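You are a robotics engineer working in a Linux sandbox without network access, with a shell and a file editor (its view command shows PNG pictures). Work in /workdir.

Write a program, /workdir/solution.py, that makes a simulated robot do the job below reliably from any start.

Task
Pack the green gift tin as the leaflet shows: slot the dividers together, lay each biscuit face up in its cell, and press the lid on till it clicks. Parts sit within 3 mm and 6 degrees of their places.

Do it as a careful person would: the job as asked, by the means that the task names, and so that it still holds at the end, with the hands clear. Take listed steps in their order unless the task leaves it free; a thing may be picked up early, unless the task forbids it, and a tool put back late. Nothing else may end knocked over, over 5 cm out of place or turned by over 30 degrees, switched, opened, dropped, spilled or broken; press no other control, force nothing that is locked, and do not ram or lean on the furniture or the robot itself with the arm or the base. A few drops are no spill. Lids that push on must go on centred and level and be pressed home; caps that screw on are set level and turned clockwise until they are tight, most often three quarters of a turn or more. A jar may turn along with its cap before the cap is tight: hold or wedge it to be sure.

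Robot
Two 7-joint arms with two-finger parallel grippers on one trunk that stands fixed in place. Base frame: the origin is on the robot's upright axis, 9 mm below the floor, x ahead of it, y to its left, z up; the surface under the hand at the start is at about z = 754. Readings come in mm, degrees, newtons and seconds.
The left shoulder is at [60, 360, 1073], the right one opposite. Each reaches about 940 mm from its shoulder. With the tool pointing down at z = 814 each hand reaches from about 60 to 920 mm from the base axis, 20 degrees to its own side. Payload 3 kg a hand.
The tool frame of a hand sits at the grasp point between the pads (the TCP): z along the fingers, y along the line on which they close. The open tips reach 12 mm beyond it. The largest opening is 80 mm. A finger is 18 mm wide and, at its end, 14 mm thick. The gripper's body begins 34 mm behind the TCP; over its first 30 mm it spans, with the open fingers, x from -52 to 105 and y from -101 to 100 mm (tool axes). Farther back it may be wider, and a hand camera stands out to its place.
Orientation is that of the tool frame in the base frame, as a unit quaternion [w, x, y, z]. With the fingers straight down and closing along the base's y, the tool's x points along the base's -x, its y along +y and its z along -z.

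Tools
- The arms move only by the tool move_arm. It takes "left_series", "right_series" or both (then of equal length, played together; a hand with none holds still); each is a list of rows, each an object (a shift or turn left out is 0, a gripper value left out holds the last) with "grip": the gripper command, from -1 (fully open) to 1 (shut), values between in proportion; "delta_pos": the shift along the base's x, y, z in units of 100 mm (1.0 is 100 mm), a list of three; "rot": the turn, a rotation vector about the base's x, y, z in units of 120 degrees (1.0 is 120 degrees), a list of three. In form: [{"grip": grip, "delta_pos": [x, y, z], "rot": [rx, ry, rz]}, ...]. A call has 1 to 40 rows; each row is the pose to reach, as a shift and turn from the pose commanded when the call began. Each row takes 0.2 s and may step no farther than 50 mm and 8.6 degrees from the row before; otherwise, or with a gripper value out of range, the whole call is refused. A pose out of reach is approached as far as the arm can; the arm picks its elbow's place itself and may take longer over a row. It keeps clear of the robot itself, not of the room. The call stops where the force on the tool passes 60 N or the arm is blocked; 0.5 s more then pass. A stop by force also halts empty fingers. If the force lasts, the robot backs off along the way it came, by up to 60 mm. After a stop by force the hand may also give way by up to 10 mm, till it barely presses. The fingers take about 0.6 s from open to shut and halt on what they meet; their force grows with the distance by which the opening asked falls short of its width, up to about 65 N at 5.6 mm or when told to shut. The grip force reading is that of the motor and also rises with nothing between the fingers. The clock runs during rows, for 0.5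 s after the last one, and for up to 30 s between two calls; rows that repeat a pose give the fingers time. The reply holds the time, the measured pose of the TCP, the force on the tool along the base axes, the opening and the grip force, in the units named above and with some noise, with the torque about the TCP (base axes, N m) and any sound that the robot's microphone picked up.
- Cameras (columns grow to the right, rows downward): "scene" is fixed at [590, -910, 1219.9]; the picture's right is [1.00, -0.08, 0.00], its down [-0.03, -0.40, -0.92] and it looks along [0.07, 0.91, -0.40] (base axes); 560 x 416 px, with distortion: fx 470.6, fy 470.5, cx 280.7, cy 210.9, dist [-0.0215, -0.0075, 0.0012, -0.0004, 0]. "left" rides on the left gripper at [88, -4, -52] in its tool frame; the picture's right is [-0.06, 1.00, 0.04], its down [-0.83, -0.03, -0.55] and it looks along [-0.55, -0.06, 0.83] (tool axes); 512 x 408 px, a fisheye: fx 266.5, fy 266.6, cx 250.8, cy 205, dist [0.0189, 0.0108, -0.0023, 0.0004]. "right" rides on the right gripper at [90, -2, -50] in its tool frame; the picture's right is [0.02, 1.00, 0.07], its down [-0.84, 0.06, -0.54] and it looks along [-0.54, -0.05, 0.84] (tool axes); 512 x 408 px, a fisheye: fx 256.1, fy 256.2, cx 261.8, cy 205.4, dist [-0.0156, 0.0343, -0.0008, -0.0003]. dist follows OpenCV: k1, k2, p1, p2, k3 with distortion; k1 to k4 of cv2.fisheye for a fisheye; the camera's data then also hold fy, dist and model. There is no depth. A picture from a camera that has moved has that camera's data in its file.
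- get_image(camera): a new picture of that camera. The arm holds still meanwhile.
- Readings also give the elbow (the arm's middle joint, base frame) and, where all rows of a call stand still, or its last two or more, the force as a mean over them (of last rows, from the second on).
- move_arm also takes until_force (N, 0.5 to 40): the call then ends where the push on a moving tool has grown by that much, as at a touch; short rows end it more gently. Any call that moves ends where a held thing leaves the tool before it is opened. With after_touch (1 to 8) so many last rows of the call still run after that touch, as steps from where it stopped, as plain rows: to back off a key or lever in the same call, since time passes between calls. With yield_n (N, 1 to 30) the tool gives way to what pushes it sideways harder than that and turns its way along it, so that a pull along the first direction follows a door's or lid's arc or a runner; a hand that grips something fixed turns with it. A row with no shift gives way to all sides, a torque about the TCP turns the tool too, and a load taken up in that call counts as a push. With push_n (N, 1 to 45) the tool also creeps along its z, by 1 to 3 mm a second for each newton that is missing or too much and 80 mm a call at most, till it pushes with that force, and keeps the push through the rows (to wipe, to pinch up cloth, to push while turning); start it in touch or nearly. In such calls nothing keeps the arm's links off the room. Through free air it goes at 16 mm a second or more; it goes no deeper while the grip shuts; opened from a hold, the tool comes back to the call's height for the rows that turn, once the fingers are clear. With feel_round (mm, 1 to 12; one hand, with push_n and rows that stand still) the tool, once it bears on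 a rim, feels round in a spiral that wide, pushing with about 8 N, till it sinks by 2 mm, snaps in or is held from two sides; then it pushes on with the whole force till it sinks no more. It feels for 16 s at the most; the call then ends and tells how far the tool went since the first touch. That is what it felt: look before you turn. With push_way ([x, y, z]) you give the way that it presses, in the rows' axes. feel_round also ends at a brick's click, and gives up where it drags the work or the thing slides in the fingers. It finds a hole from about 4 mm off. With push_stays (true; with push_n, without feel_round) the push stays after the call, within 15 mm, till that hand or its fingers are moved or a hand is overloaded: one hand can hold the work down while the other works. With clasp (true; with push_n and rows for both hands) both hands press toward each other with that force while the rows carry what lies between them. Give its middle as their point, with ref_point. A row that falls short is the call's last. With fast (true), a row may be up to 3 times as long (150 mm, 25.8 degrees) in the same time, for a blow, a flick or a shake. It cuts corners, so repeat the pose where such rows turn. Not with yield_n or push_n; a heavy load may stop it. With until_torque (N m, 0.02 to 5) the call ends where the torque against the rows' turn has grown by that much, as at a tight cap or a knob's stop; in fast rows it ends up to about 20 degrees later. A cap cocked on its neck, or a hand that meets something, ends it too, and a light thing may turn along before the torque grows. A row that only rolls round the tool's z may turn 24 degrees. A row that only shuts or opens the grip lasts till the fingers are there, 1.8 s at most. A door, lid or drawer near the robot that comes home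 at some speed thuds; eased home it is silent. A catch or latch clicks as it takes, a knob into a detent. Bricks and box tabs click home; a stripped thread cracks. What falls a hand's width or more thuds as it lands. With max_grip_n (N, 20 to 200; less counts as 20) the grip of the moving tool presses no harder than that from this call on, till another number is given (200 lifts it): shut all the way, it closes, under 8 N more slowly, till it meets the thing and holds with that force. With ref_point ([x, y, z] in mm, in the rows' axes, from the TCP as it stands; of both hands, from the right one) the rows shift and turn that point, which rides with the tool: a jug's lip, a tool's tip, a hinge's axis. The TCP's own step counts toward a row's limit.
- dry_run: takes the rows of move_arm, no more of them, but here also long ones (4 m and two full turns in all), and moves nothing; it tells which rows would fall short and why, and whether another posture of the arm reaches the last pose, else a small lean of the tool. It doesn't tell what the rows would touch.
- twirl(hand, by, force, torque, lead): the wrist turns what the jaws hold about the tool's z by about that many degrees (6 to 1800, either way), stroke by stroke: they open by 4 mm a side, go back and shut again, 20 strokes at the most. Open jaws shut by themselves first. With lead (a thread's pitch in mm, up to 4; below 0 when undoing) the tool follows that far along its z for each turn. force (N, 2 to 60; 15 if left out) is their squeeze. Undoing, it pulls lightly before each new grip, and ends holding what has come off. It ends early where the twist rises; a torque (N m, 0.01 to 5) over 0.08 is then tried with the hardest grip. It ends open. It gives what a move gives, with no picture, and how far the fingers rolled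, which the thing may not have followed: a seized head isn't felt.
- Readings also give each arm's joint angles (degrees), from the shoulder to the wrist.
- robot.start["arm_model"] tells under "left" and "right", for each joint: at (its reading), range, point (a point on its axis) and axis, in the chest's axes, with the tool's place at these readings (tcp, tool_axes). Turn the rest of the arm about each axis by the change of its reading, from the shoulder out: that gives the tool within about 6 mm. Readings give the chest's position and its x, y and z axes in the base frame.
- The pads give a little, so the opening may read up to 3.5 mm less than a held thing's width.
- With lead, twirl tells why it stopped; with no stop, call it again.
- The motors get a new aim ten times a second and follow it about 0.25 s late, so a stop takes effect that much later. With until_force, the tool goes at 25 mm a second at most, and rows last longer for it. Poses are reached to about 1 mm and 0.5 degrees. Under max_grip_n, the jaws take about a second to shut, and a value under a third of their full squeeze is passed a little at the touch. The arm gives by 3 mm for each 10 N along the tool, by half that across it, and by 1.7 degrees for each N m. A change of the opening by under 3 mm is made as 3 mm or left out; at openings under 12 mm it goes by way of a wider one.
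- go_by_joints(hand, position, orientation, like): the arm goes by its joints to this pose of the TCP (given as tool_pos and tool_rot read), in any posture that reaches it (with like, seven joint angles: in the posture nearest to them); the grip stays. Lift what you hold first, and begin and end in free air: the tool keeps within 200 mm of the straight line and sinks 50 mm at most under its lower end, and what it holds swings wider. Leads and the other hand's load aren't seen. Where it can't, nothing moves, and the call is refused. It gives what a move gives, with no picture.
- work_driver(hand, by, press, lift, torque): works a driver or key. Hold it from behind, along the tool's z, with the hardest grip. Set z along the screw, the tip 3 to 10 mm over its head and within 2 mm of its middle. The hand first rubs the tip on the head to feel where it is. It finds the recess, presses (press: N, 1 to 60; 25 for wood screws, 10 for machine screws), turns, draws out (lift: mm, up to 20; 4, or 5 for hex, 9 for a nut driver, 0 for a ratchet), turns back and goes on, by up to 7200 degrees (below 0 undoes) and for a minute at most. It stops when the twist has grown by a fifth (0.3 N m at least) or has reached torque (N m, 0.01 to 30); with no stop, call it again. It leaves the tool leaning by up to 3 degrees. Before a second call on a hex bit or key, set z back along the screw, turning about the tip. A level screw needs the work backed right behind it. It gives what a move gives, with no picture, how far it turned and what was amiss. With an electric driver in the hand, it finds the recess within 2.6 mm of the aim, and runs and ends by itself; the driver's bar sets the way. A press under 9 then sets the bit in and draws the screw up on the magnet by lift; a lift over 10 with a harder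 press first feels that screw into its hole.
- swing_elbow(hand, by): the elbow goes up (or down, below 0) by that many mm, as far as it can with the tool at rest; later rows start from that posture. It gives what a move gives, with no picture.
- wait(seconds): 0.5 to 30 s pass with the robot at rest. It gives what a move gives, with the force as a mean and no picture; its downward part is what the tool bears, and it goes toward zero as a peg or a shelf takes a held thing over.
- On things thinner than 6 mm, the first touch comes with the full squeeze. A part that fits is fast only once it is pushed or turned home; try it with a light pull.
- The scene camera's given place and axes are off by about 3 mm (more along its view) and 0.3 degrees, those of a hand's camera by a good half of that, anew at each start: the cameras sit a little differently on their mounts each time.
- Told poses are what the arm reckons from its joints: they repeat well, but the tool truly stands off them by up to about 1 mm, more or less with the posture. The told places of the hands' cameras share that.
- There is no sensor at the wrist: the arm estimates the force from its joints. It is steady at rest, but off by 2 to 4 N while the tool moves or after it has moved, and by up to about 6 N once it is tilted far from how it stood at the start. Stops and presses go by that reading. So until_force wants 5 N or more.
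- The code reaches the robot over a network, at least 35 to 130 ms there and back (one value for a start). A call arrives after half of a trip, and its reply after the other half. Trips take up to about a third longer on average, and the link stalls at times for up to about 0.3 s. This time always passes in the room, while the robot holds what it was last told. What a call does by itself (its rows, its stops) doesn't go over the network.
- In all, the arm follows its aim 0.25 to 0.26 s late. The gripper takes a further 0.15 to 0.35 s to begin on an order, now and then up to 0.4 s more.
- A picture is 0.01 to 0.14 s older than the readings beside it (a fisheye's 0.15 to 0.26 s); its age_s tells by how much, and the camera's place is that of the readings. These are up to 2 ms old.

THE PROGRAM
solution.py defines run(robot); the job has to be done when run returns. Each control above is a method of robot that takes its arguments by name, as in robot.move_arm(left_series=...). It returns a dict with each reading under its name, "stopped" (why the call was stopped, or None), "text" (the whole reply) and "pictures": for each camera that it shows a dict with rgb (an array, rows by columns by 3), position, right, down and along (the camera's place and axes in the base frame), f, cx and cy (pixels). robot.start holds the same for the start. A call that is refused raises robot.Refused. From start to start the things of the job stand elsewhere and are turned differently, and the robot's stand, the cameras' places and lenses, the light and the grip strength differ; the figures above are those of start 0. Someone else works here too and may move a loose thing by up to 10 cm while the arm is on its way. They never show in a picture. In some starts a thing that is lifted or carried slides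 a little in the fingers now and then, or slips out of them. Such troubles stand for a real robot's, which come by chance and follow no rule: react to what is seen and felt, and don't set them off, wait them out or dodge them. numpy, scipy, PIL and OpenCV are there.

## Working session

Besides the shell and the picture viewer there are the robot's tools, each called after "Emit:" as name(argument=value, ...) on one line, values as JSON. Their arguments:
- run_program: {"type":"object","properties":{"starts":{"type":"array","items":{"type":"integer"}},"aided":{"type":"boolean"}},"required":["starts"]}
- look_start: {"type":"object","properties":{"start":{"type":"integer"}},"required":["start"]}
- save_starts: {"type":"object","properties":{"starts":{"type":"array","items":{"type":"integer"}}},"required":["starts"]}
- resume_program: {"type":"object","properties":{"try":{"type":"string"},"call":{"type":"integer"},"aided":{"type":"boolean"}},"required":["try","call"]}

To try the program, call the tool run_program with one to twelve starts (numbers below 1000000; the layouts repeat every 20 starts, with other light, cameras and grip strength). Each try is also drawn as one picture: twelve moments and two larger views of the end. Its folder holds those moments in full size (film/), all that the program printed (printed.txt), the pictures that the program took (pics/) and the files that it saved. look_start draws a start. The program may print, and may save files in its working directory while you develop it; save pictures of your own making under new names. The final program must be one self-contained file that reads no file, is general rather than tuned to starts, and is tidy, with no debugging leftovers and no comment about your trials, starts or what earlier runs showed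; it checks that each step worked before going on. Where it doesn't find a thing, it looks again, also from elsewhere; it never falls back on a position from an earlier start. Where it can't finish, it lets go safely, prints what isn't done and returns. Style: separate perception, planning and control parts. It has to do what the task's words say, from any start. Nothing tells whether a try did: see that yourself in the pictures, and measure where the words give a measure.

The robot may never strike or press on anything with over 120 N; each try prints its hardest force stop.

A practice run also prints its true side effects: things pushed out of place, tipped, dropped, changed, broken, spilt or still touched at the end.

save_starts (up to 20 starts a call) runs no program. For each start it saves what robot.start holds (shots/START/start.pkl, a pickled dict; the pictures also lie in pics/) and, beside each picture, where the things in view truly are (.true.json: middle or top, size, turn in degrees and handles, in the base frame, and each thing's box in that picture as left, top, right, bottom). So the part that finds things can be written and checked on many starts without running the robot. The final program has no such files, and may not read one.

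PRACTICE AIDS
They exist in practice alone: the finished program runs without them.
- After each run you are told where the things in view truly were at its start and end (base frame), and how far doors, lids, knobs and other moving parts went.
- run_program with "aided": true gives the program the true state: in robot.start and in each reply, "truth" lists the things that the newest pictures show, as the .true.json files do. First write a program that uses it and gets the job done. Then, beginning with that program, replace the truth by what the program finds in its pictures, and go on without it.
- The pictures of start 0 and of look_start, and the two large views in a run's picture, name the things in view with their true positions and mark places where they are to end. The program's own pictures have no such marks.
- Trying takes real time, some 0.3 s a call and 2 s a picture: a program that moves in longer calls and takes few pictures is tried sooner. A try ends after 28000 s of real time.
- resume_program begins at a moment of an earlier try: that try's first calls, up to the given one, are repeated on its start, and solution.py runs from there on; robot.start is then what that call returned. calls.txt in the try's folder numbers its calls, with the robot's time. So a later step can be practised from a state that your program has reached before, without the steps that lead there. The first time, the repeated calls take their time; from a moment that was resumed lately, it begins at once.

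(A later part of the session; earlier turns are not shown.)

```bash
cd /workdir && ls -la . src dev && cat build.sh && cat src/a_head.py src/b_view.py
```

```text
.:
total 108
drwxr-xr-x 10 agent agent  4096 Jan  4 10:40 .
drwxr-xr-x 22 root  root   4096 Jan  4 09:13 ..
-rwxr-xr-x  1 agent agent   114 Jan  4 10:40 build.sh
drwxr-xr-x  2 agent agent  4096 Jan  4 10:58 dev
drwxr-xr-x  3 agent agent  4096 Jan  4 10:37 old
drwxr-xr-x  2 agent agent  4096 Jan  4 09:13 pics
drwxr-xr-x 35 agent agent  4096 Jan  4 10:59 runs
drwxr-xr-x 32 agent agent  4096 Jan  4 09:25 shots
-rw-r--r--  1 agent agent 62345 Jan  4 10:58 solution.py
drwxr-xr-x  2 agent agent  4096 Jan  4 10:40 src
drwxr-xr-x  3 agent agent  4096 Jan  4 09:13 start0
drwxr-xr-x  2 agent agent  4096 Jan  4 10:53 view

dev:
total 104
drwxr-xr-x  2 agent agent 4096 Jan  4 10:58 .
drwxr-xr-x 10 agent agent 4096 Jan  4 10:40 ..
-rw-r--r--  1 agent agent 9840 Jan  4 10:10 aided.py
-rw-r--r--  1 agent agent 2260 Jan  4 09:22 base.py
-rw-r--r--  1 agent agent 2212 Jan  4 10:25 bias.py
-rw-r--r--  1 agent agent  666 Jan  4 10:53 c.py
-rw-r--r--  1 agent agent  792 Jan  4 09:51 calls.py
-rw-r--r--  1 agent agent 1822 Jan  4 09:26 cam.py
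-rw-r--r--  1 agent agent 2399 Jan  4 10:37 data.py
-rw-r--r--  1 agent agent 1666 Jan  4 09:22 ex1.py
-rw-r--r--  1 agent agent 3066 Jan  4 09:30 ex2.py
-rw-r--r--  1 agent agent 1330 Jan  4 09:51 ex3.py
-rw-r--r--  1 agent agent  778 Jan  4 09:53 ex4.py
-rw-r--r--  1 agent agent 1397 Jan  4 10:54 ex5.py
-rw-r--r--  1 agent agent 1331 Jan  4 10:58 ex6.py
-rw-r--r--  1 agent agent 1623 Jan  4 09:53 give.py
-rw-r--r--  1 agent agent  627 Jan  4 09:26 m1.py
-rw-r--r--  1 agent agent  932 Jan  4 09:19 montage.py
-rw-r--r--  1 agent agent 3795 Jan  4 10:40 rec.py
-rw-r--r--  1 agent agent  924 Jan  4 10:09 rel.py
-rw-r--r--  1 agent agent  724 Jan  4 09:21 sheet.py
-rw-r--r--  1 agent agent 1546 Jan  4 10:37 t_cards.py
-rw-r--r--  1 agent agent 1184 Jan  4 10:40 t_spot.py
-rw-r--r--  1 agent agent  254 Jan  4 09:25 truth.py

src:
total 80
drwxr-xr-x  2 agent agent  4096 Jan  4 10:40 .
drwxr-xr-x 10 agent agent  4096 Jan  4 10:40 ..
-rw-r--r--  1 agent agent  4645 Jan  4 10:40 a_head.py
-rw-r--r--  1 agent agent  7732 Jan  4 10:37 b_view.py
-rw-r--r--  1 agent agent 13905 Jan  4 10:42 b_w_things.py
-rw-r--r--  1 agent agent  3775 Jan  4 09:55 c_reach.py
-rw-r--r--  1 agent agent  4638 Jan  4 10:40 d_plan.py
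-rw-r--r--  1 agent agent  6286 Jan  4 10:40 e_arm.py
-rw-r--r--  1 agent agent 20033 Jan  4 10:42 f_job.py
#!/bin/bash
cd /workdir; cat src/[a-f]_*.py "$@" > solution.py; python3 -c "import solution" && wc -l solution.py
"""Pack the gift tin: slot the dividers in, lay the biscuits in their cells, press the lid on.

Lengths are in mm and angles in degrees, in the robot's base frame. The sizes of the parts are
those of a set of scale 1; the scale of the set on the table is measured from its tin.
"""
from contextlib import suppress
from dataclasses import dataclass
from functools import partial

import cv2
import numpy as np
from scipy import ndimage
from scipy.optimize import least_squares
from scipy.spatial.transform import Rotation

# The set.
TIN_HALF, TIN_HEIGHT, TIN_FLOOR, TIN_WALL = 95.3, 40.0, 3.8, 3.0
CELL_PITCH = 64.0
CARD_HALF, CARD_HEIGHT, CARD_THICKNESS, RACK_TOP = 93.0, 32.0, 2.5, 37.2
BISCUIT_RADIUS, BISCUIT_HEIGHT, ICING_RADIUS = 22.7, 15.3, 21.6
TRAY_FLOOR, TRAY_RIM = 4.0, 12.0
LID_HALF, LID_LINE, LID_SKIRT, LID_SEAT, KNOB_HEIGHT, KNOB_RADIUS = 100.5, 88.7, 12.0, 2.0, 24.0, 11.4
LID_FORCE, CLICK = 52.0, "snap"
TOLERANCE, TURN_TOLERANCE = 3.0, 6.0

# The leaflet: the biscuit for each cell, by the cell's steps from the middle of the tin.
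CELLS = {(1, 1): "chocolate", (1, -1): "chocolate", (-1, 1): "chocolate", (-1, -1): "chocolate",
         (1, 0): "apricot", (0, 1): "apricot", (0, -1): "apricot", (-1, 0): "apricot", (0, 0): "raspberry"}
SYMMETRY = {"chocolate": 6.0, "apricot": 72.0, "raspberry": 360.0}

# The gripper, in its tool frame.
TIP, FINGER_HALF_WIDTH, FINGER_THICKNESS, WIDE_OPEN = 12.5, 9.0, 14.0, 80.0
PAD_FRONT, PAD_THICKNESS, PAD_START, PAD_END = 8.7, 9.7, -4.2, 10.0
GRIPPER_BODY = ([[x, y, -34.0] for x in (-28.0, 28.0) for y in (-101.0, -50.0, 50.0, 101.0)]
                + [[x, y, -42.0] for x in (-52.0, 60.0, 100.0) for y in (-25.0, 25.0)])
CLEAR_SLANT = 19.0
CLEAR_SIGHT = np.array([-np.sin(np.radians(CLEAR_SLANT)), 0.0, np.cos(np.radians(CLEAR_SLANT))])

ROUGH_TABLE_HEIGHT = 748.0
UP = np.array([0.0, 0.0, 1.0])
FINGERS_DOWN = np.diag([-1.0, 1.0, -1.0])


class Trouble(Exception):
    """A step can't be finished."""


def require(result, complaint):
    if not result:
        raise Trouble(complaint)
    return result


# ---------------------------------------------------------------------------------------------
# Geometry
# ---------------------------------------------------------------------------------------------

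def wrap(angle, period=360.0, around=0.0):
    return (angle - around + period / 2) % period - period / 2 + around


def turn(rotvec):
    return Rotation.from_rotvec(rotvec, degrees=True).as_matrix()


def rotvec_of(matrix):
    return Rotation.from_matrix(matrix).as_rotvec(degrees=True)


def about_z(angle):
    return turn(np.multiply.outer(angle, UP))


def heading(angle):
    angle = np.radians(angle)
    return np.stack([np.cos(angle), np.sin(angle), np.zeros_like(angle)], -1)


def bearing(vector):
    return np.degrees(np.arctan2(vector[..., 1], vector[..., 0]))


def length(vector):
    return np.linalg.norm(vector, axis=-1)


def flat_distance(a, b):
    return length((np.asarray(a) - b)[..., :2])


def at_height(point, z):
    return np.array([point[0], point[1], z], float)


@dataclass
class Pose:
    """A frame, or a stack of frames: origin p, axes in the columns of R."""
    p: np.ndarray
    R: np.ndarray

    def __mul__(self, other):
        return Pose(self.p + other.p @ self.R.T, self.R @ other.R)

    def __getitem__(self, index):
        return Pose(self.p[index], self.R[index])

    def inverse(self):
        return Pose(-self.R.T @ self.p, self.R.T)

    def apply(self, points):
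        return np.asarray(points, float) @ np.swapaxes(self.R, -1, -2) + self.p[..., None, :]

    def moved(self, shift):
        return Pose(self.p + shift, self.R)

    def raised(self, height):
        return self.moved(height * UP)

    def along(self, shift):
        return self.moved(self.R @ shift)

    def spun(self, angle):
        return Pose(self.p, self.R @ about_z(angle))

    def levelled(self):
        return Pose(self.p, about_z(self.yaw))

    @property
    def yaw(self):
        return bearing(self.R[..., :, 1]) - 90.0

    @property
    def lean(self):
        return np.degrees(np.arccos(np.minimum(1.0, np.abs(self.R[..., 2, 2]))))


def outside_square(points, pose, half):
    """How far points lie outside a level square round pose; below 0 within it."""
    return np.abs(((points - pose.p) @ pose.R)[..., :2]).max(-1) - half


def hand_pose(tips, yaw, tilt=0.0):
    """The hand with its fingertips at a point. Its camera faces yaw; tilt above 0 lowers the camera."""
    R = about_z(yaw) @ turn(np.multiply.outer(tilt, [0.0, -1.0, 0.0])) @ FINGERS_DOWN
    return Pose(np.asarray(tips, float) - TIP * R[..., :, 2], R)



# ---------------------------------------------------------------------------------------------
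# Perception
# ---------------------------------------------------------------------------------------------

# Tones are mixes of the logarithms of red, green and blue. A step in a tone does not depend on
# the camera's gain or colour cast.
BRIGHT = np.array([1.0, 1.0, 1.0]) / 3
RED = np.array([1.0, 0.0, 0.0])
BLUE = np.array([0.0, 0.0, 1.0])
WARM = np.array([0.6, 0.4, -1.0])
GREEN = np.array([-0.8, 1.0, -0.2])


def camera_pose(picture):
    left, _, right = np.linalg.svd(np.array([picture["right"], picture["down"], picture["along"]], float).T)
    return Pose(np.array(picture["position"], float), left @ right)


class View:
    """A picture of a hand's camera, with its geometry and the gripper that stands in its way."""

    def __init__(self, picture, mount, opening, mount_error=(0.0, 0.0, 0.0)):
        self.hand, self.opening = camera_pose(picture) * mount.inverse(), opening
        self.camera = self.hand * mount.moved(mount_error)
        self.focal = np.array([picture["f"], picture["fy"]])
        self.middle = np.array([picture["cx"], picture["cy"]]) - 0.5
        self.distortion = [*picture["dist"][::-1], 1.0]
        self.image = cv2.GaussianBlur(np.asarray(picture["rgb"], np.float32), (0, 0), 0.6) + 15.0

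    def project(self, points):
        local = (points - self.camera.p) @ self.camera.R
        radius = length(local[..., :2]) + 1e-9
        angle = np.arctan2(radius, local[..., 2])
        gain = angle * np.polyval(self.distortion, angle ** 2) / radius
        return local[..., :2] * gain[..., None] * self.focal + self.middle

    def frames(self, points):
        pixels = self.project(points)
        inside = np.all((pixels > 3) & (pixels < np.array(self.image.shape[1::-1]) - 4), -1)
        return inside & (length(pixels - self.middle) < 0.53 * self.image.shape[1])

    def sees(self, points):
        """Which points are in the picture and not behind the gripper."""
        eye = (self.camera.p - self.hand.p) @ self.hand.R
        rays = (points - self.camera.p) @ self.hand.R
        _, y, z = np.moveaxis(eye + rays * eye[0] / np.maximum(-rays[..., :1], 1e-6), -1, 0)
        aside = np.abs(y) - self.opening / 2
        finger = (z < 23.0) & (aside > np.maximum(-7.0, -z - 24.0)) & (aside < 22.0 + np.maximum(0.0, 4.0 - z))
        return self.frames(points) & ~finger & (z > -24.0)

    def slide(self, pose, z):
        """The pose slid along its line of sight to height z, and the factor by which its distance grew."""
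        share = (z - self.camera.p[2]) / (pose.p[2] - self.camera.p[2])
        return Pose(self.camera.p + share * (pose.p - self.camera.p), pose.R), share

    def aim_at(self, z):
        """The point at height z in the middle of what the gripper leaves of the picture."""
        return self.slide(self.camera.moved(self.hand.R @ CLEAR_SIGHT), z)[0].p

    def at(self, pixels):
        rows = pixels.reshape(-1, *pixels.shape[-2:]).astype(np.float32)
        colours = cv2.remap(self.image, rows, None, cv2.INTER_LINEAR, borderMode=cv2.BORDER_REPLICATE)
        return colours.reshape(*pixels.shape[:-1], 3)

    def colours(self, points):
        return np.log(self.at(self.project(points)))


@dataclass
class Outline:
    """Points on the edges of a thing. Seen along its tangent, the tone is higher on an edge's left."""
    points: np.ndarray
    tangents: np.ndarray
    tones: np.ndarray

    @classmethod
    def of_lines(cls, lines, tone, spacing):
        points, tangents = [], []
        for start, end in np.array(lines, float):
            count = max(3, int(length(end - start) / spacing))
            points += list(np.linspace(start, end, count))
            tangents += [(end - start) / length(end - start)] * count
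        return cls(np.array(points), np.array(tangents), np.tile(tone, (len(points), 1)))

    @classmethod
    def of_square(cls, half, z, tone, corner=8.0):
        side = np.array([[half, corner - half, z], [half, half - corner, z]])
        return cls.of_lines([side @ about_z(angle).T for angle in (0, 90, 180, 270)], tone, 4.0)

    @classmethod
    def of_circle(cls, radius, tone):
        angles = np.arange(0.0, 360.0, 5.0)
        return cls(radius * heading(angles), heading(angles + 90.0), np.tile(tone, (len(angles), 1)))

    def __add__(self, other):
        return Outline(np.vstack([self.points, other.points]), np.vstack([self.tangents, other.tangents]),
                       np.vstack([self.tones, other.tones]))


@dataclass
class Fit:
    pose: Pose
    scale: float
    seen: np.ndarray
    matched: np.ndarray

    @property
    def support(self):
        """The share of the outline in view that lies on edges of the pictures."""
        return self.matched.sum() / max(self.seen.sum(), 0.25 * len(self.seen))


def find_edges(view, points, tangents, tones, search):
    """For each point, the pixel of the best edge up to search mm to either side, its normal and its strength."""
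    pixels = view.project(points)
    along = view.project(points + tangents) - pixels
    normals = along[:, ::-1] * [1, -1] / length(along)[:, None]
    span = np.maximum(2.5, search * view.focal[0] / length(points - view.camera.p))[:, None]
    offsets = np.arange(-np.ceil(span.max()) - 3, np.ceil(span.max()) + 3.1, 0.5)
    across = offsets[:, None] * normals[:, None]
    colours = sum(view.at((pixels + k * normals[:, ::-1] * [1, -1])[:, None] + across) for k in (-1, 0, 1)) / 3
    profiles = np.einsum("nkc,nc->nk", colours, tones / colours.mean(1))
    slope = 2 * ndimage.gaussian_filter1d(profiles, 1.2, axis=1, order=1)
    peaks = (slope >= np.roll(slope, 1, 1)) & (slope > np.roll(slope, -1, 1)) & (np.abs(offsets) <= span)
    merit = np.where(peaks, slope * (1 - 0.5 * (offsets / span) ** 2), 0.0)
    rows, best = np.arange(len(points)), np.clip(merit.argmax(1), 1, len(offsets) - 2)
    before, peak, after = slope[rows, best - 1], slope[rows, best], slope[rows, best + 1]
    offset = offsets[best] + 0.25 * np.clip((after - before) / np.maximum(2 * peak - before - after, 1e-6), -1, 1)
    return pixels + offset[:, None] * normals, normals, merit[rows, best]


def fit_outline(views, outline, pose, scale, spread, search, visible=View.sees):
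    """Move an outline onto the edges in the views.

    spread tells how far it may be off in its own x, y and z, in its turns about them and in percent
    of its scale; 0 holds a value fixed.
    """
    spread = np.array(spread, float)
    free = spread > 0

    def placed(values):
        change = np.zeros(7)
        change[free] = values * spread[free]
        return pose * Pose(change[:3], turn(change[3:6])), scale * (1 + change[6] / 100)

    def misses(values):
        frame, size = placed(values)
        points = frame.apply(size * outline.points)
        return np.array([np.sum((view.project(points) - pixels) * normals, 1)
                         for view, (pixels, normals, _) in zip(views, edges)])

    values = np.zeros(free.sum())
    for share in (1.0, 0.6, 0.3, 0.1, 0.0):
        frame, size = placed(values)
        points, tangents = frame.apply(size * outline.points), outline.tangents @ frame.R.T
        edges = [find_edges(view, points, tangents, outline.tones, share * search) for view in views]
        seen = np.array([visible(view, points) for view in views])
        found = seen & np.array([strength > 0.03 for _, _, strength in edges])
        values = least_squares(lambda v: np.append(misses(v)[found], v), values,
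                               loss="soft_l1" if share > 0.5 else "cauchy", f_scale=0.7).x
    return Fit(*placed(values), seen.sum(0), (found & (np.abs(misses(values)) < 1.2)).sum(0))
```

```bash
cd /workdir && cat src/b_w_things.py
```

```text
def find_mount_error(view):
    """How far a hand's camera sits from its told place, by how it sees the finger pads; None if unclear."""
    x, y = PAD_FRONT, view.opening / 2 + PAD_THICKNESS
    pad = np.array([[[x, y, PAD_END - 1], [x, y, PAD_START + 3]], [[x - 3, y, PAD_START], [2 - x, y, PAD_START]],
                    [[x, y - 6, PAD_END], [x, y - 2, PAD_END]]])
    fit = fit_outline([view], Outline.of_lines([*pad, *(pad[:, ::-1] * [1, -1, 1])], BRIGHT, 1.0),
                      view.hand, 1.0, [3, 3, 3, 0, 0, 0, 0], 7.0, View.frames)
    return (view.hand.p - fit.pose.p) @ view.hand.R if fit.support > 0.85 else None


def level_grid(middle, half, step, yaw=0.0):
    """A level square of points round middle, whose first index runs along yaw."""
    offsets = np.arange(-half, half + step / 2, step)
    return middle + offsets[:, None, None] * heading(yaw) + offsets[:, None] * heading(yaw + 90.0)


def peaks_of(score, least, apart):
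    return zip(*np.nonzero((score > least) & (score == ndimage.maximum_filter(score, apart))))


def distinct(candidates, apart):
    """The poses of (score, pose) pairs, the best first, without those near a better one."""
    kept = []
    for _, pose in sorted(candidates, key=lambda pair: -pair[0]):
        if all(flat_distance(pose.p, other.p) > apart for other in kept):
            kept.append(pose)
    return kept


def best_fit(fits, least):
    return max((fit for fit in fits if fit and fit.support > least), key=lambda fit: fit.support, default=None)


def spot_squares(view, z, tones, halves, step=3.0):
    """Rough poses of level squares at height z, into which one of the tones rises."""
    candidates = []
    for yaw in np.arange(0.0, 90.0, 3.0):
        grid = level_grid(view.aim_at(z), 390.0, step, yaw)
        image, seen = view.colours(grid) @ np.transpose(tones), view.sees(grid)
        sides = []
        for axis in (0, 1):
            slope = ndimage.gaussian_filter(image, (1, 1, 0), order=(1 - axis, axis, 0))
            for sign in (1, -1):
                evidence = np.tanh((sign * slope).max(-1).clip(0) ** 2 / 0.04 ** 2) * seen
                side = ndimage.uniform_filter1d(evidence, int(1.8 * min(halves) / step) | 1, 1 - axis)
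                sides.append((side, sign, axis))
        for half in np.unique(np.round(halves / step)).astype(int):
            around = np.array([np.roll(side, sign * half, axis) for side, sign, axis in sides])
            score = (around.mean(0) + around.min(0)) / 2
            candidates += [(score[at], Pose(grid[at], about_z(yaw))) for at in peaks_of(score, 0.25, 15)]
    return distinct(candidates, 12.0)[:6]


# The tin. Its frame is at the middle of its rim.

TIN_RIM = Outline.of_square(TIN_HALF, -1.4, np.array([0.8, -0.4, 0.6]))


def spot_tin(view, z, scales):
    """The open tin, taking its rim to be at height z; or None."""
    squares = [pose for pose in spot_squares(view, z, [BLUE - RED, BLUE / 2], TIN_HALF * np.array(scales))
               if np.median(view.colours(level_grid(pose.p, 60.0, 5.0)) @ GREEN) < 0.25]
    return best_fit([fit_outline([view], TIN_RIM, pose, scale, [4, 4, 0, 0, 0, 2, 2], 6.0)
                     for pose in squares for scale in scales], 0.6)


def measure_tin(views, rough):
    """The tin's pose and scale from several views, given how it appears in the first; or None."""
    guesses = [views[0].slide(rough.pose, rough.pose.p[2] + rise) for rise in np.arange(-21.0, 22.0, 7.0)]
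    return best_fit([fit_outline(views, TIN_RIM, pose, share * rough.scale, [5, 5, 8, 0, 0, 3, 4], 6.0)
                     for pose, share in guesses], 0.7)


def track_tin(view, pose, scale):
    """The tin, if it stands within a few mm of pose and two sides that meet are seen; or None."""
    fit = fit_outline([view], TIN_RIM, pose, scale, [3, 3, 1, 0, 0, 2, 0], 5.0)
    sides = fit.matched.reshape(2, 2, -1).sum((0, 2))
    return fit if fit.support > 0.55 and sides.min() > 12 else None


# The lid. Its frame is at the middle of its top, under the knob.

LID_BORDER = Outline.of_square(LID_LINE + 1.3, 0.0, RED)
LID_INNER_BORDER = Outline.of_square(LID_LINE - 1.3, 0.0, -RED)


def fit_lid(views, pose, scale, search):
    """The lid near pose, by the gold line round its top; or None."""
    fit = fit_outline(views, LID_BORDER, pose, scale, [8, 8, 10, 4, 4, 4, 0], search)
    fit = fit_outline(views, LID_BORDER + LID_INNER_BORDER, fit.pose, scale, [3, 3, 3, 3, 3, 3, 0], 1.5)
    return best_fit([fit], 0.55)


def spot_lid(view, z, scale):
    squares = spot_squares(view, z, [GREEN / 3], LID_HALF * scale * np.array([0.97, 1.0, 1.03, 1.06]))
    return best_fit([fit_lid([view], pose, scale, 12.0) for pose in squares], 0.6)


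# The dividers. A card's frame is at the middle of its top edge, with x along it.

CARD_SIDE = np.array([[[5 - CARD_HALF, -CARD_THICKNESS / 2, 0.0], [CARD_HALF - 5, -CARD_THICKNESS / 2, 0.0]]])
CARD_ENDS = np.array([[[CARD_HALF, -0.6, -4.5], [CARD_HALF, 0.6, -4.5]],
                      [[-CARD_HALF, 0.6, -4.5], [-CARD_HALF, -0.6, -4.5]]])
CARD_TONE = np.array([1.1, 0.2, -1.0])


def spot_cards(view, z, scale, step=2.0):
    """Rough poses of upright cards whose tops are at height z, the clearest first."""
    candidates, run = [], int(2 * CARD_HALF * scale / step) | 1
    for yaw in np.arange(0.0, 90.0, 2.0):
        grid = level_grid(view.aim_at(z), 330.0, step, yaw)
        image, seen = ndimage.gaussian_filter(view.colours(grid) @ WARM, 0.7), view.sees(grid)
        for axis in (0, 1):
            ridge = image - np.maximum(np.roll(image, 6, 1 - axis), np.roll(image, -6, 1 - axis))
            stripe = ndimage.uniform_filter1d(np.tanh(ridge.clip(0) / 0.15) * seen, run, axis, mode="constant")
            beyond = [np.roll(ndimage.uniform_filter1d(image, 5, axis), k * (run // 2 + 3), axis) for k in (1, -1)]
            ends = ndimage.uniform_filter1d(image, run, axis) - np.maximum(*beyond)
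            score = stripe * np.tanh(ends / 0.25)
            candidates += [(score[at], Pose(grid[at], about_z(yaw + 90.0 * axis))) for at in peaks_of(score, 0.2, 9)]
    flanks = np.array([[x, y, 0.0] for x in range(-80, 81, 10) for y in (-12.0, 12.0)])
    return [pose for pose in distinct(candidates, 22.0)
            if np.mean(view.colours(pose.apply(flanks)) @ GREEN > 0.3) < 0.25]


def fit_card(view, pose, scale, spread, search):
    """The card near pose, by its ends and those edges of its top that stand out in this view; or None."""
    aside = (view.camera.p - pose.p) @ pose.R[:, 1]
    sides = [CARD_SIDE * [sign, sign, 1] for sign in (1, -1) if sign * aside > -20.0]
    outline = Outline.of_lines(np.vstack([CARD_ENDS, *sides]), CARD_TONE, 4.0)
    return best_fit([fit_outline([view], outline, pose, scale, spread, search)], 0.6)


def fit_whole_card(view, pose, scale):
    """The card near pose, seen from its side with both its ends; or None."""
    fits = [fit_card(view, pose.along([x, 0.0, 0.0]), scale, [5, 5, 0, 0, 0, 2, 3], 11.0) for x in (0.0, -14.0, 14.0)]
    return best_fit([fit for fit in fits if fit and fit.matched[:6].sum() > 4 and 0.99 < fit.scale / scale < 1.03], 0.7)


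def measure_card(top, side, seat, scale):
    """The pose of the card that stands in or over a seat, from a view along it and one across it; or None."""
    lined_up = fit_card(top, seat, scale, [0, 3, 0, 0, 0, 2, 0], 6.0)
    if not lined_up:
        return None
    rests = [(0.0, 0.0), (9.0, 5.5), (9.0, -5.5), (18.0, 11.0), (18.0, -11.0), (16.0, 0.0), (33.0, 0.0)]
    guesses = (lined_up.pose * Pose(rise * scale * UP, turn([0.0, pitch, 0.0])) for rise, pitch in rests)
    fit = next(filter(None, (fit_card(side, guess, scale, [2, 0, 5, 0, 3, 0, 1], 5.0) for guess in guesses)), None)
    return fit and fit.pose


def has_slots_up(view, pose, scale):
    """Whether the top edge of a card has gaps where slots would open into it."""
    along = CELL_PITCH / 2 * np.array([[-1.0], [1.0]]) + np.arange(-14.0, 14.1, 0.5)
    tone = view.colours(pose.apply(scale * along[..., None] * [1, 0, 0] - 0.5 * UP)) @ CARD_TONE
    tone = ndimage.uniform_filter1d(tone, 5, 1)
    return np.mean(np.median(tone, 1) - tone[:, 22:-22].min(1)) > 0.2


# The biscuits. A biscuit's frame is at the middle of its face, with the motif upright along y.

@dataclass
class Biscuit:
    kind: str
    pose: Pose

    @property
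    def lie(self):
        """Its pose, taken as level unless it clearly leans."""
        return self.pose if self.pose.lean > 6.0 else self.pose.levelled()


def motif_points(kind, count=60):
    """The edge of the window in a biscuit's face, anticlockwise."""
    angles = np.arange(count) * 360.0 / count + 180.0 / count
    if kind == "chocolate":
        return 8.6 * heading(angles)
    if kind == "apricot":
        off_point = np.radians(np.abs(wrap(angles - 90.0, 72.0)))
        return (5.9 / np.cos(off_point - np.radians(61.0)))[:, None] * heading(angles)
    radii = np.interp(np.abs(wrap(angles - 90.0)), [0, 12, 25, 42, 60, 75, 90, 110, 135, 160, 180],
                      [6.0, 9.0, 10.9, 11.9, 11.6, 10.6, 9.0, 7.6, 7.2, 8.1, 10.4])
    return radii[:, None] * heading(angles)


def icing_outline(kind):
    return Outline.of_circle(ICING_RADIUS, 0.4 * BLUE - RED if kind == "chocolate" else BLUE)


def window_outline(kind):
    points = motif_points(kind)
    tangents = np.roll(points, -1, 0) - np.roll(points, 1, 0)
    return Outline(points, tangents / length(tangents)[:, None], -icing_outline(kind).tones[:len(points)])


def read_face(view, pose, scale):
    """The kind of the biscuit whose face is about at pose, and the face turned to its motif."""
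    window = motif_points("chocolate")
    radii = np.arange(1.0, 19.0)
    colours = view.colours(pose.apply(scale * radii[:, None, None] * window / length(window)[:, None]))
    colours -= np.median(colours[radii > 13.5], (0, 1))
    red, green, blue = np.median(colours[radii < 5.5], (0, 1))
    if blue > -0.3 and red + blue > -0.3:
        return Biscuit("chocolate", pose)
    kind = "apricot" if green - blue > -0.15 * blue else "raspberry"
    opening = np.clip(colours[radii < 14.5, :, 2] / (0.5 * blue), 0, 1).sum(0)
    shape = length(motif_points(kind))
    harmonics = np.fft.rfft(opening) * np.conj(np.fft.rfft(shape)) * (np.arange(len(shape) // 2 + 1) > 1)
    return Biscuit(kind, pose.spun(wrap(np.argmax(np.fft.irfft(harmonics, 360)), SYMMETRY[kind])))


def fit_face(views, biscuit, scale, spread, search):
    """The biscuit, moved onto the edges of its icing and its window; None if they aren't there."""
    window = window_outline(biscuit.kind)
    fit = fit_outline(views, window + icing_outline(biscuit.kind), biscuit.pose, scale, spread, search)
    inner = slice(len(window.points))
    clear = fit.support > 0.65 and fit.matched[inner].sum() > 0.45 * fit.seen[inner].sum()
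    return Biscuit(biscuit.kind, fit.pose) if clear else None


def find_biscuit(views, pose, scale, search):
    """Whichever biscuit lies face up within search mm of pose, or None. Several views also give its height."""
    free = 3.0 * (len(views) > 1)
    icing = icing_outline(read_face(views[-1], pose, scale).kind)
    pose = fit_outline(views, icing, pose, scale, [search, search, free, 0, 0, 0, 0], search).pose
    return fit_face(views, read_face(views[-1], pose, scale), scale, [1, 1, free, free, free, 5, 0], 1.5)


def spot_faces(view, middle, scale, half, step=1.5):
    """Rough places of rings of icing at the height of middle, the clearest first."""
    grid = level_grid(middle, half + 30.0, step)
    image = ndimage.gaussian_filter(view.colours(grid), (1.2, 1.2, 0))

    def ring(radius):
        shifts = np.round(radius * scale / step * heading(np.arange(0.0, 360.0, 30.0))).astype(int)
        return np.array([np.roll(image, shift[:2], (0, 1)) for shift in shifts])

    icing = ring(16.0)
    colour = icing.mean(0)
    score = (np.minimum(length(image - colour), 1.5 * np.sort(length(ring(28.0) - colour), 0)[2:8].mean(0))
             - 1.5 * length(icing - colour).mean(0)) * view.sees(grid) * (flat_distance(grid, middle) < half)
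    return distinct([(score[at], Pose(grid[at], np.eye(3))) for at in peaks_of(score, 0.15, 9)], 25.0)


def biscuit_at(view, pose, scale, within):
    """The biscuit whose face is level with pose and within that many mm of it, or None."""
    places = spot_faces(view, pose.p, scale, within)
    return find_biscuit([view], Pose(places[0].p, pose.R), scale, 3.0) if places else None


def spot_biscuits(views, table, scale):
    """The biscuits on the table, the tray or the tin. Two views tell them from those that the leaflet shows."""
    found, heights = [], table + scale * np.arange(12.0, 62.0, 2.0)
    for view in views:
        for place in spot_faces(view, view.aim_at(table + (TRAY_FLOOR + BISCUIT_HEIGHT) * scale), scale, 330.0)[:25]:
            poses = [view.slide(place, z)[0] for z in heights]
            patches = np.array([level_grid(pose.p, 16.0, 2.0) for pose in poses])
            pose = poses[np.std(views[0].colours(patches) - views[1].colours(patches), (1, 2)).sum(1).argmin()]
            new = all(flat_distance(pose.p, biscuit.pose.p) > 15.0 for biscuit in found)
            if new and all(each.sees(pose.p) for each in views):
                found += filter(None, [find_biscuit(views, pose, scale, 3.0)])
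    return found


def spot_tray_rim(view, biscuits, table, scale):
    """Points of the tray's dark rim where it runs near biscuits."""
    middles = np.array([at_height(biscuit.pose.p, table + TRAY_RIM * scale) for biscuit in biscuits])
    rings = np.multiply.outer(np.arange(30.0, 50.0, 5.0), heading(np.arange(0.0, 360.0, 10.0)))
    points = (middles[:, None, None] + rings).reshape(-1, 3)
    points = points[view.sees(points) & (flat_distance(points[:, None], middles).min(1) > 29.0)]
    shade = view.colours(points) @ BRIGHT
    return points[shade < np.median(shade) - 0.55]
```

```bash
cd /workdir && cat src/c_reach.py src/d_plan.py src/e_arm.py
```

```text
# ---------------------------------------------------------------------------------------------
# Planning
# ---------------------------------------------------------------------------------------------

class Reach:
    """What an arm can reach and how it gives under load, from the robot's own arm model."""

    def __init__(self, start, side):
        model = start["arm_model"][side]
        shoulder, elbow, wrist = np.array(model["point"])[[1, 3, 5]]
        hand = np.array(model["tcp"]) - wrist
        along = hand @ model["axis"][6]
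        self.shoulder = np.array(start["chest position"]) + shoulder
        self.span = length(elbow - shoulder) + length(wrist - elbow)
        self.hand_length, self.hand_offset = abs(along), np.sqrt(hand @ hand - along ** 2)
        low, high = sorted(-np.sign(along) * np.array(model["range"][6]))
        self.twist_middle, self.twist_range = (low + high) / 2, (high - low) / 2

    def slack(self, pose):
        """How far the arm is from being fully stretched."""
        along = pose.R[..., :, 2]
        flange = pose.p - self.hand_length * along - self.shoulder
        axial = np.sum(flange * along, -1)
        radial = np.sqrt(np.maximum(np.sum(flange ** 2, -1) - axial ** 2, 0.0))
        return self.span - np.hypot(axial, radial - self.hand_offset)

    def twist(self, pose):
        """The wrist's turn from the posture with the camera on the shoulder's side."""
        home = np.einsum("...i,...ij->...j", self.shoulder - pose.p, pose.R)
        return wrap(bearing(home), around=self.twist_middle)

    def yaw(self, pose):
        """The hand's yaw, counted the way round that the wrist can go."""
        return wrap(pose.yaw, around=self.twist(pose) + bearing(pose.p - self.shoulder))

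    def cost(self, pose):
        """0 for a comfortable pose, more near the arm's limits, infinite beyond them."""
        slack, twist = self.slack(pose), self.twist(pose)
        spare = self.twist_range - np.abs(twist - self.twist_middle)
        cost = (np.maximum(0.0, 25.0 - slack) ** 2 / 25.0 + np.maximum(0.0, 30.0 - spare) / 3.0
                + np.abs(twist) / 60.0)
        return np.where((slack > 2.0) & (spare > 10.0), cost, np.inf)

    def drawn_in(self, pose, slack):
        """The pose, shifted toward the shoulder as far as it takes to leave that much slack."""
        for _ in range(6):
            lack = slack - self.slack(pose)
            if lack > 0:
                pose = pose.moved(lack * heading(bearing(self.shoulder - pose.p)))
        return pose

    def give(self, pose):
        """Shift and turn of the tool for each mm that an upward force lifts it off its aim."""
        arm = pose.p - self.shoulder
        outward, radius = heading(bearing(arm)), length(arm[:2])
        return UP - 0.65 * arm[2] / radius * outward, np.degrees(1.1 / radius) * np.cross(outward, UP)

    def path(self, start, goal, step):
        """Poses from start to goal, at most step apart, that ease in and out and stay in reach."""
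        spin = self.yaw(goal) - self.yaw(start)
        swing = rotvec_of(about_z(-spin) @ goal.R @ start.R.T)
        slack = min(self.slack(start), self.slack(goal), 15.0) - 1.0
        count = int(np.ceil(1.3 * max(length(goal.p - start.p) / step, (abs(spin) + length(swing)) / 8.0, 0.1)))
        while True:
            shares = np.arange(1, count + 1) / count
            shares -= 0.3 * np.sin(2 * np.pi * shares) / (2 * np.pi)
            poses = [self.drawn_in(Pose(start.p + t * (goal.p - start.p),
                                        about_z(t * spin) @ turn(t * swing) @ start.R), slack) for t in shares]
            if length(np.diff([start.p] + [pose.p for pose in poses], axis=0)).max() < 48.0:
                return poses
            count += 2


ALL_ROUND = np.arange(0.0, 360.0, 6.0)


def card_seat(tin, scale, number):
    """Cards 0 and 1 stand along the tin with their slots up, cards 2 and 3 across them."""
    place = [0.0, CELL_PITCH * (number % 2 - 0.5), TIN_FLOOR + CARD_HEIGHT - TIN_HEIGHT]
    return tin.spun(-90.0 * (number // 2)).along(scale * np.array(place))


def biscuit_seat(tin, scale, cell):
    return tin.along(scale * np.array([*CELL_PITCH * np.array(cell), TIN_FLOOR + BISCUIT_HEIGHT - TIN_HEIGHT]))


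def misplacement(biscuit, seat):
    """The shift and the turn that would bring a biscuit to its seat."""
    return at_height(seat.p - biscuit.pose.p, 0.0), wrap(seat.yaw - biscuit.pose.yaw, SYMMETRY[biscuit.kind])


def plan_look(reach, camera, target, distance, yaws, slant):
    """A hand pose that sees target from a distance, slant degrees off straight down, or more if reach demands."""
    yaw, extra = (grid.ravel() for grid in np.meshgrid(yaws, np.arange(0.0, 38.0 - slant, 4.0)))
    axes = hand_pose(target, yaw, slant + extra - CLEAR_SLANT).R
    hands = Pose(target - axes @ (camera + distance * CLEAR_SIGHT), axes)
    costs = np.minimum(reach.cost(hands) + extra / 4.0, 1000.0 - reach.slack(hands) + 5 * np.abs(reach.twist(hands)))
    return reach.drawn_in(hands[costs.argmin()], 10.0)


def grasps(depth, yaws=ALL_ROUND, tilts=(0.0, -10.0, 10.0, -18.0, 18.0, -25.0, -30.0)):
    """Hand poses in a part's frame whose fingertips reach that deep under its origin."""
    yaw, tilt = (grid.ravel() for grid in np.meshgrid(yaws, tilts))
    rise = 0.8 * FINGER_HALF_WIDTH * np.abs(np.sin(np.radians(tilt))) - depth
    return hand_pose(rise[:, None] * UP, yaw, tilt)


def edge_grasps(depth):
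    return grasps(depth, (0.0, 180.0), (0.0, -8.0, 8.0, -16.0, 16.0))


@dataclass
class Carry:
    """A way to bring a part to its seat: the arm, its grasp, and how the part is turned on the seat."""
    cost: float
    side: str
    grasp: Pose
    spin: float


def plan_carry(reaches, part, seat, symmetry, options, costs=0.0):
    """The easiest carry with one of the grasps in options; its cost is infinite if there is none."""
    carries = []
    for side, reach in reaches.items():
        fetching = (part * options).raised(20.0)
        so_far = costs + options.lean / 3.0 + reach.cost(fetching)
        for spin in np.arange(0.0, 360.0, symmetry):
            placing = (seat.spun(spin) * options).raised(30.0)
            total = so_far + reach.cost(placing) + np.abs(reach.yaw(placing) - reach.yaw(fetching)) / 100.0
            carries.append(Carry(total.min(), side, options[total.argmin()], spin))
    return min(carries, key=lambda carry: carry.cost)


def crowding(hands, opening, neighbours, tray_rim, tin, scale):
    """For each hand pose, a cost for coming near other biscuits, the tray's rim or the tin."""
    fingers = [[x, side * (opening / 2 + y), TIP] for x in (-FINGER_HALF_WIDTH, 0.0, FINGER_HALF_WIDTH)
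               for y in (0.0, FINGER_THICKNESS / 2, FINGER_THICKNESS) for side in (1, -1)]
    points = hands.apply(np.vstack([fingers, GRIPPER_BODY]))
    gaps = [np.maximum(outside_square(points, tin, (TIN_HALF + 2) * scale), points[..., 2] - tin.p[2])]
    gaps += [np.maximum(flat_distance(points, top) - BISCUIT_RADIUS * scale, points[..., 2] - top[2])
             for top in neighbours]
    to_rim = flat_distance(points[:, :len(fingers), None], tray_rim).min((1, 2), initial=np.inf)
    return np.maximum(0.0, 7.0 - np.min(gaps, (0, 2))) ** 2 / 2 + np.clip(7.0 - to_rim, 0.0, 3.0) * 2


def delivering(hand, held, goal):
    """The hand, turned about the upright and shifted so that what it holds lies at goal."""
    axes = about_z(goal.yaw - held.yaw) @ hand.R
    return Pose(goal.p - axes @ (hand.inverse() * held).p, axes)


def lowest_tip(hand, opening):
    corners = [[x * FINGER_HALF_WIDTH, y * (opening / 2 + FINGER_THICKNESS), TIP] for x in (1, -1) for y in (1, -1)]
    return hand.apply(corners)[:, 2].min()


def plan_pull(tin, scale, needs, keep_off):
    """The shortest shift of the tin that gives each (reach, slack) of needs and clears each (point, gap)."""
    shifts = np.multiply.outer(np.arange(0.0, 170.0, 5.0), heading(np.arange(150.0, 211.0, 5.0))).reshape(-1, 3)
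    costs = length(shifts) - shifts[:, 0]
    for reach, slack in needs:
        costs += 10.0 * np.maximum(0.0, slack - reach.slack(hand_pose(tin.p + shifts, 0.0)))
    intrusions = [gap - outside_square(point - share * shifts, tin, TIN_HALF * scale)
                  for point, gap in keep_off for share in (0.25, 0.5, 0.75, 1.0)]
    return shifts[np.argmin(costs + 3.0 * np.max(intrusions, 0, initial=0.0))]


# ---------------------------------------------------------------------------------------------
# Control
# ---------------------------------------------------------------------------------------------

class Arm:
    """One arm with its gripper and camera. Moves are given as poses in the base frame."""

    def __init__(self, robot, side):
        self.robot, self.side, self.reach = robot, side, Reach(robot.start, side)
        self.rest = hand_pose(self.reach.shoulder * [1, 1.4, 1] + [350.0, 0.0, -50.0], 0.0)
        self.heard, self.taken_from, self.pinch = "", None, 1.1
        self._read(robot.start)
        self.aim = self.pose
        self.mount = self.pose.inverse() * camera_pose(robot.start["pictures"][side])
        self.mount_errors = []

    def _read(self, reply):
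        w, x, y, z = reply[self.side + "_tool_rot"]
        self.pose = Pose(np.array(reply[self.side + "_tool_pos"], float), Rotation.from_quat([x, y, z, w]).as_matrix())
        self.upward_force = reply[self.side + "_wrist_force"][2]
        self.opening, self.squeeze = reply[self.side + "_grip_width"], reply[self.side + "_grasp_force"]
        self.heard += str(reply.get("heard") or "")

    def _send(self, poses, opening=None, **options):
        """One call of move_arm. Gives the reason why it stopped early, if it did."""
        grip = {} if opening is None else {"grip": float(np.clip(1 - 2 * opening / WIDE_OPEN, -1, 1))}
        rows = [{"delta_pos": ((pose.p - self.aim.p) / 100).tolist(),
                 "rot": (rotvec_of(pose.R @ self.aim.R.T) / 120).tolist(), **grip} for pose in poses]
        reply = self.robot.move_arm(**{self.side + "_series": rows}, **options)
        self._read(reply)
        fell_short = reply["stopped"] or "out of reach" in reply["text"]
        self.aim = self.pose if fell_short else poses[-1]
        if "left the tool" in (reply["stopped"] or ""):
            self.taken_from = None
            raise Trouble("it slipped out of the fingers")
        return reply["stopped"]

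    def _follow(self, goals, step, **options):
        poses = [pose for start, goal in zip([self.aim, *goals], goals) for pose in self.reach.path(start, goal, step)]
        poses.append(poses[-1])
        return not any(self._send(poses[first:first + 40], **options) for first in range(0, len(poses), 40))

    def is_at(self, pose, within):
        return length(pose.p - self.pose.p) < within and length(rotvec_of(pose.R @ self.pose.R.T)) < within

    def move(self, *goals, step=40.0, opening=None):
        require(self._follow(goals, step, opening=opening), "the arm was stopped on its way")

    def travel(self, goal, clear_height, opening=None):
        """Go to goal through free air, moving sideways only at or above clear_height."""
        if self.aim.p[2] < clear_height - 1.0:
            self.move(self.aim.raised(clear_height - self.aim.p[2]))
        self.move(goal.raised(max(0.0, clear_height - goal.p[2])), goal, opening=opening)
        if not self.is_at(goal, 1.2):
            self.aim = self.pose
            self.move(goal)

    def lower(self, goal):
        """Go gently to goal. False if the hand touched something before it was there."""
        self._follow([goal], 5.0, until_force=8.0)
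        return self.is_at(goal, 1.5)

    def press(self, line, limit, step=3.0, sound=None):
        """Push down along the upright through line till a sound, or till the force passes limit(height over line).

        The arm gives sideways as well as upward, so its aim is led off the line to make up for that.
        The hand ends unloaded; the height at which it stopped is returned.
        """
        rest, self.heard = self.upward_force, ""
        shift, spin = self.reach.give(line)
        while True:
            height, sag = self.pose.p[2] - line.p[2], max(0.0, self.pose.p[2] - self.aim.p[2])
            loaded = sag > 1.0
            if height < -14.0 or sag > 45.0 or (sound and sound in self.heard):
                break
            if loaded and self.upward_force - rest > limit(height):
                break
            lead = loaded * (sag + step / 2)
            if self._send([Pose(at_height(line.p - lead * shift, self.aim.p[2] - step), turn(-lead * spin) @ line.R)]):
                break
            require(self.aim is not self.pose, "the hand can't go down there")
        height = self.pose.p[2] - line.p[2]
        self.move(self.pose, step=10.0)
        return height

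    def rub(self, shift, spin):
        """Settle lightly on what lies just under the fingertips, then shift and turn them."""
        for _ in range(10):
            self._send([self.aim.raised(-1.2)])
            if self.pose.p[2] - self.aim.p[2] > 1.3:
                break
        tips = self.aim.along(TIP * UP)
        self.move(Pose(tips.p + shift, about_z(spin) @ tips.R).along(-TIP * UP), step=2.0)

    def open_to(self, opening):
        self._send([self.aim] * 3, opening, max_grip_n=200)

    def clamp(self, thickness, force=200):
        """Shut the fingers on a sturdy thing."""
        self._send([self.aim] * 3, 0.0, max_grip_n=force)
        self.taken_from = self.aim
        require(max(0.3, thickness - 4.0) < self.opening < thickness + 3.0, "the fingers missed it")

    def cradle(self, width):
        """Hold a brittle thing, asking for an opening just so far under its width that a light squeeze is felt."""
        pinch = self.pinch
        while pinch < 3.0:
            self.open_to(width - pinch)
            if self.squeeze > 2.5:
                self.taken_from, self.pinch = self.aim, pinch + np.clip((6.0 - self.squeeze) / 12.0, -0.4, 0.4)
                return
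            self.open_to(width + 4.0)
            pinch += 0.6
        raise Trouble("the fingers missed it")

    def release(self):
        self.taken_from = None
        self.open_to(max(14.0, self.opening + 5.0))

    def look(self):
        picture = self.robot.get_image(camera=self.side)["pictures"][self.side]
        if self.opening > WIDE_OPEN - 5.0 and len(self.mount_errors) < 5:
            error = find_mount_error(View(picture, self.mount, self.opening))
            self.mount_errors += [] if error is None else [error]
        return View(picture, self.mount, self.opening, np.median(self.mount_errors or [np.zeros(3)], 0))
```

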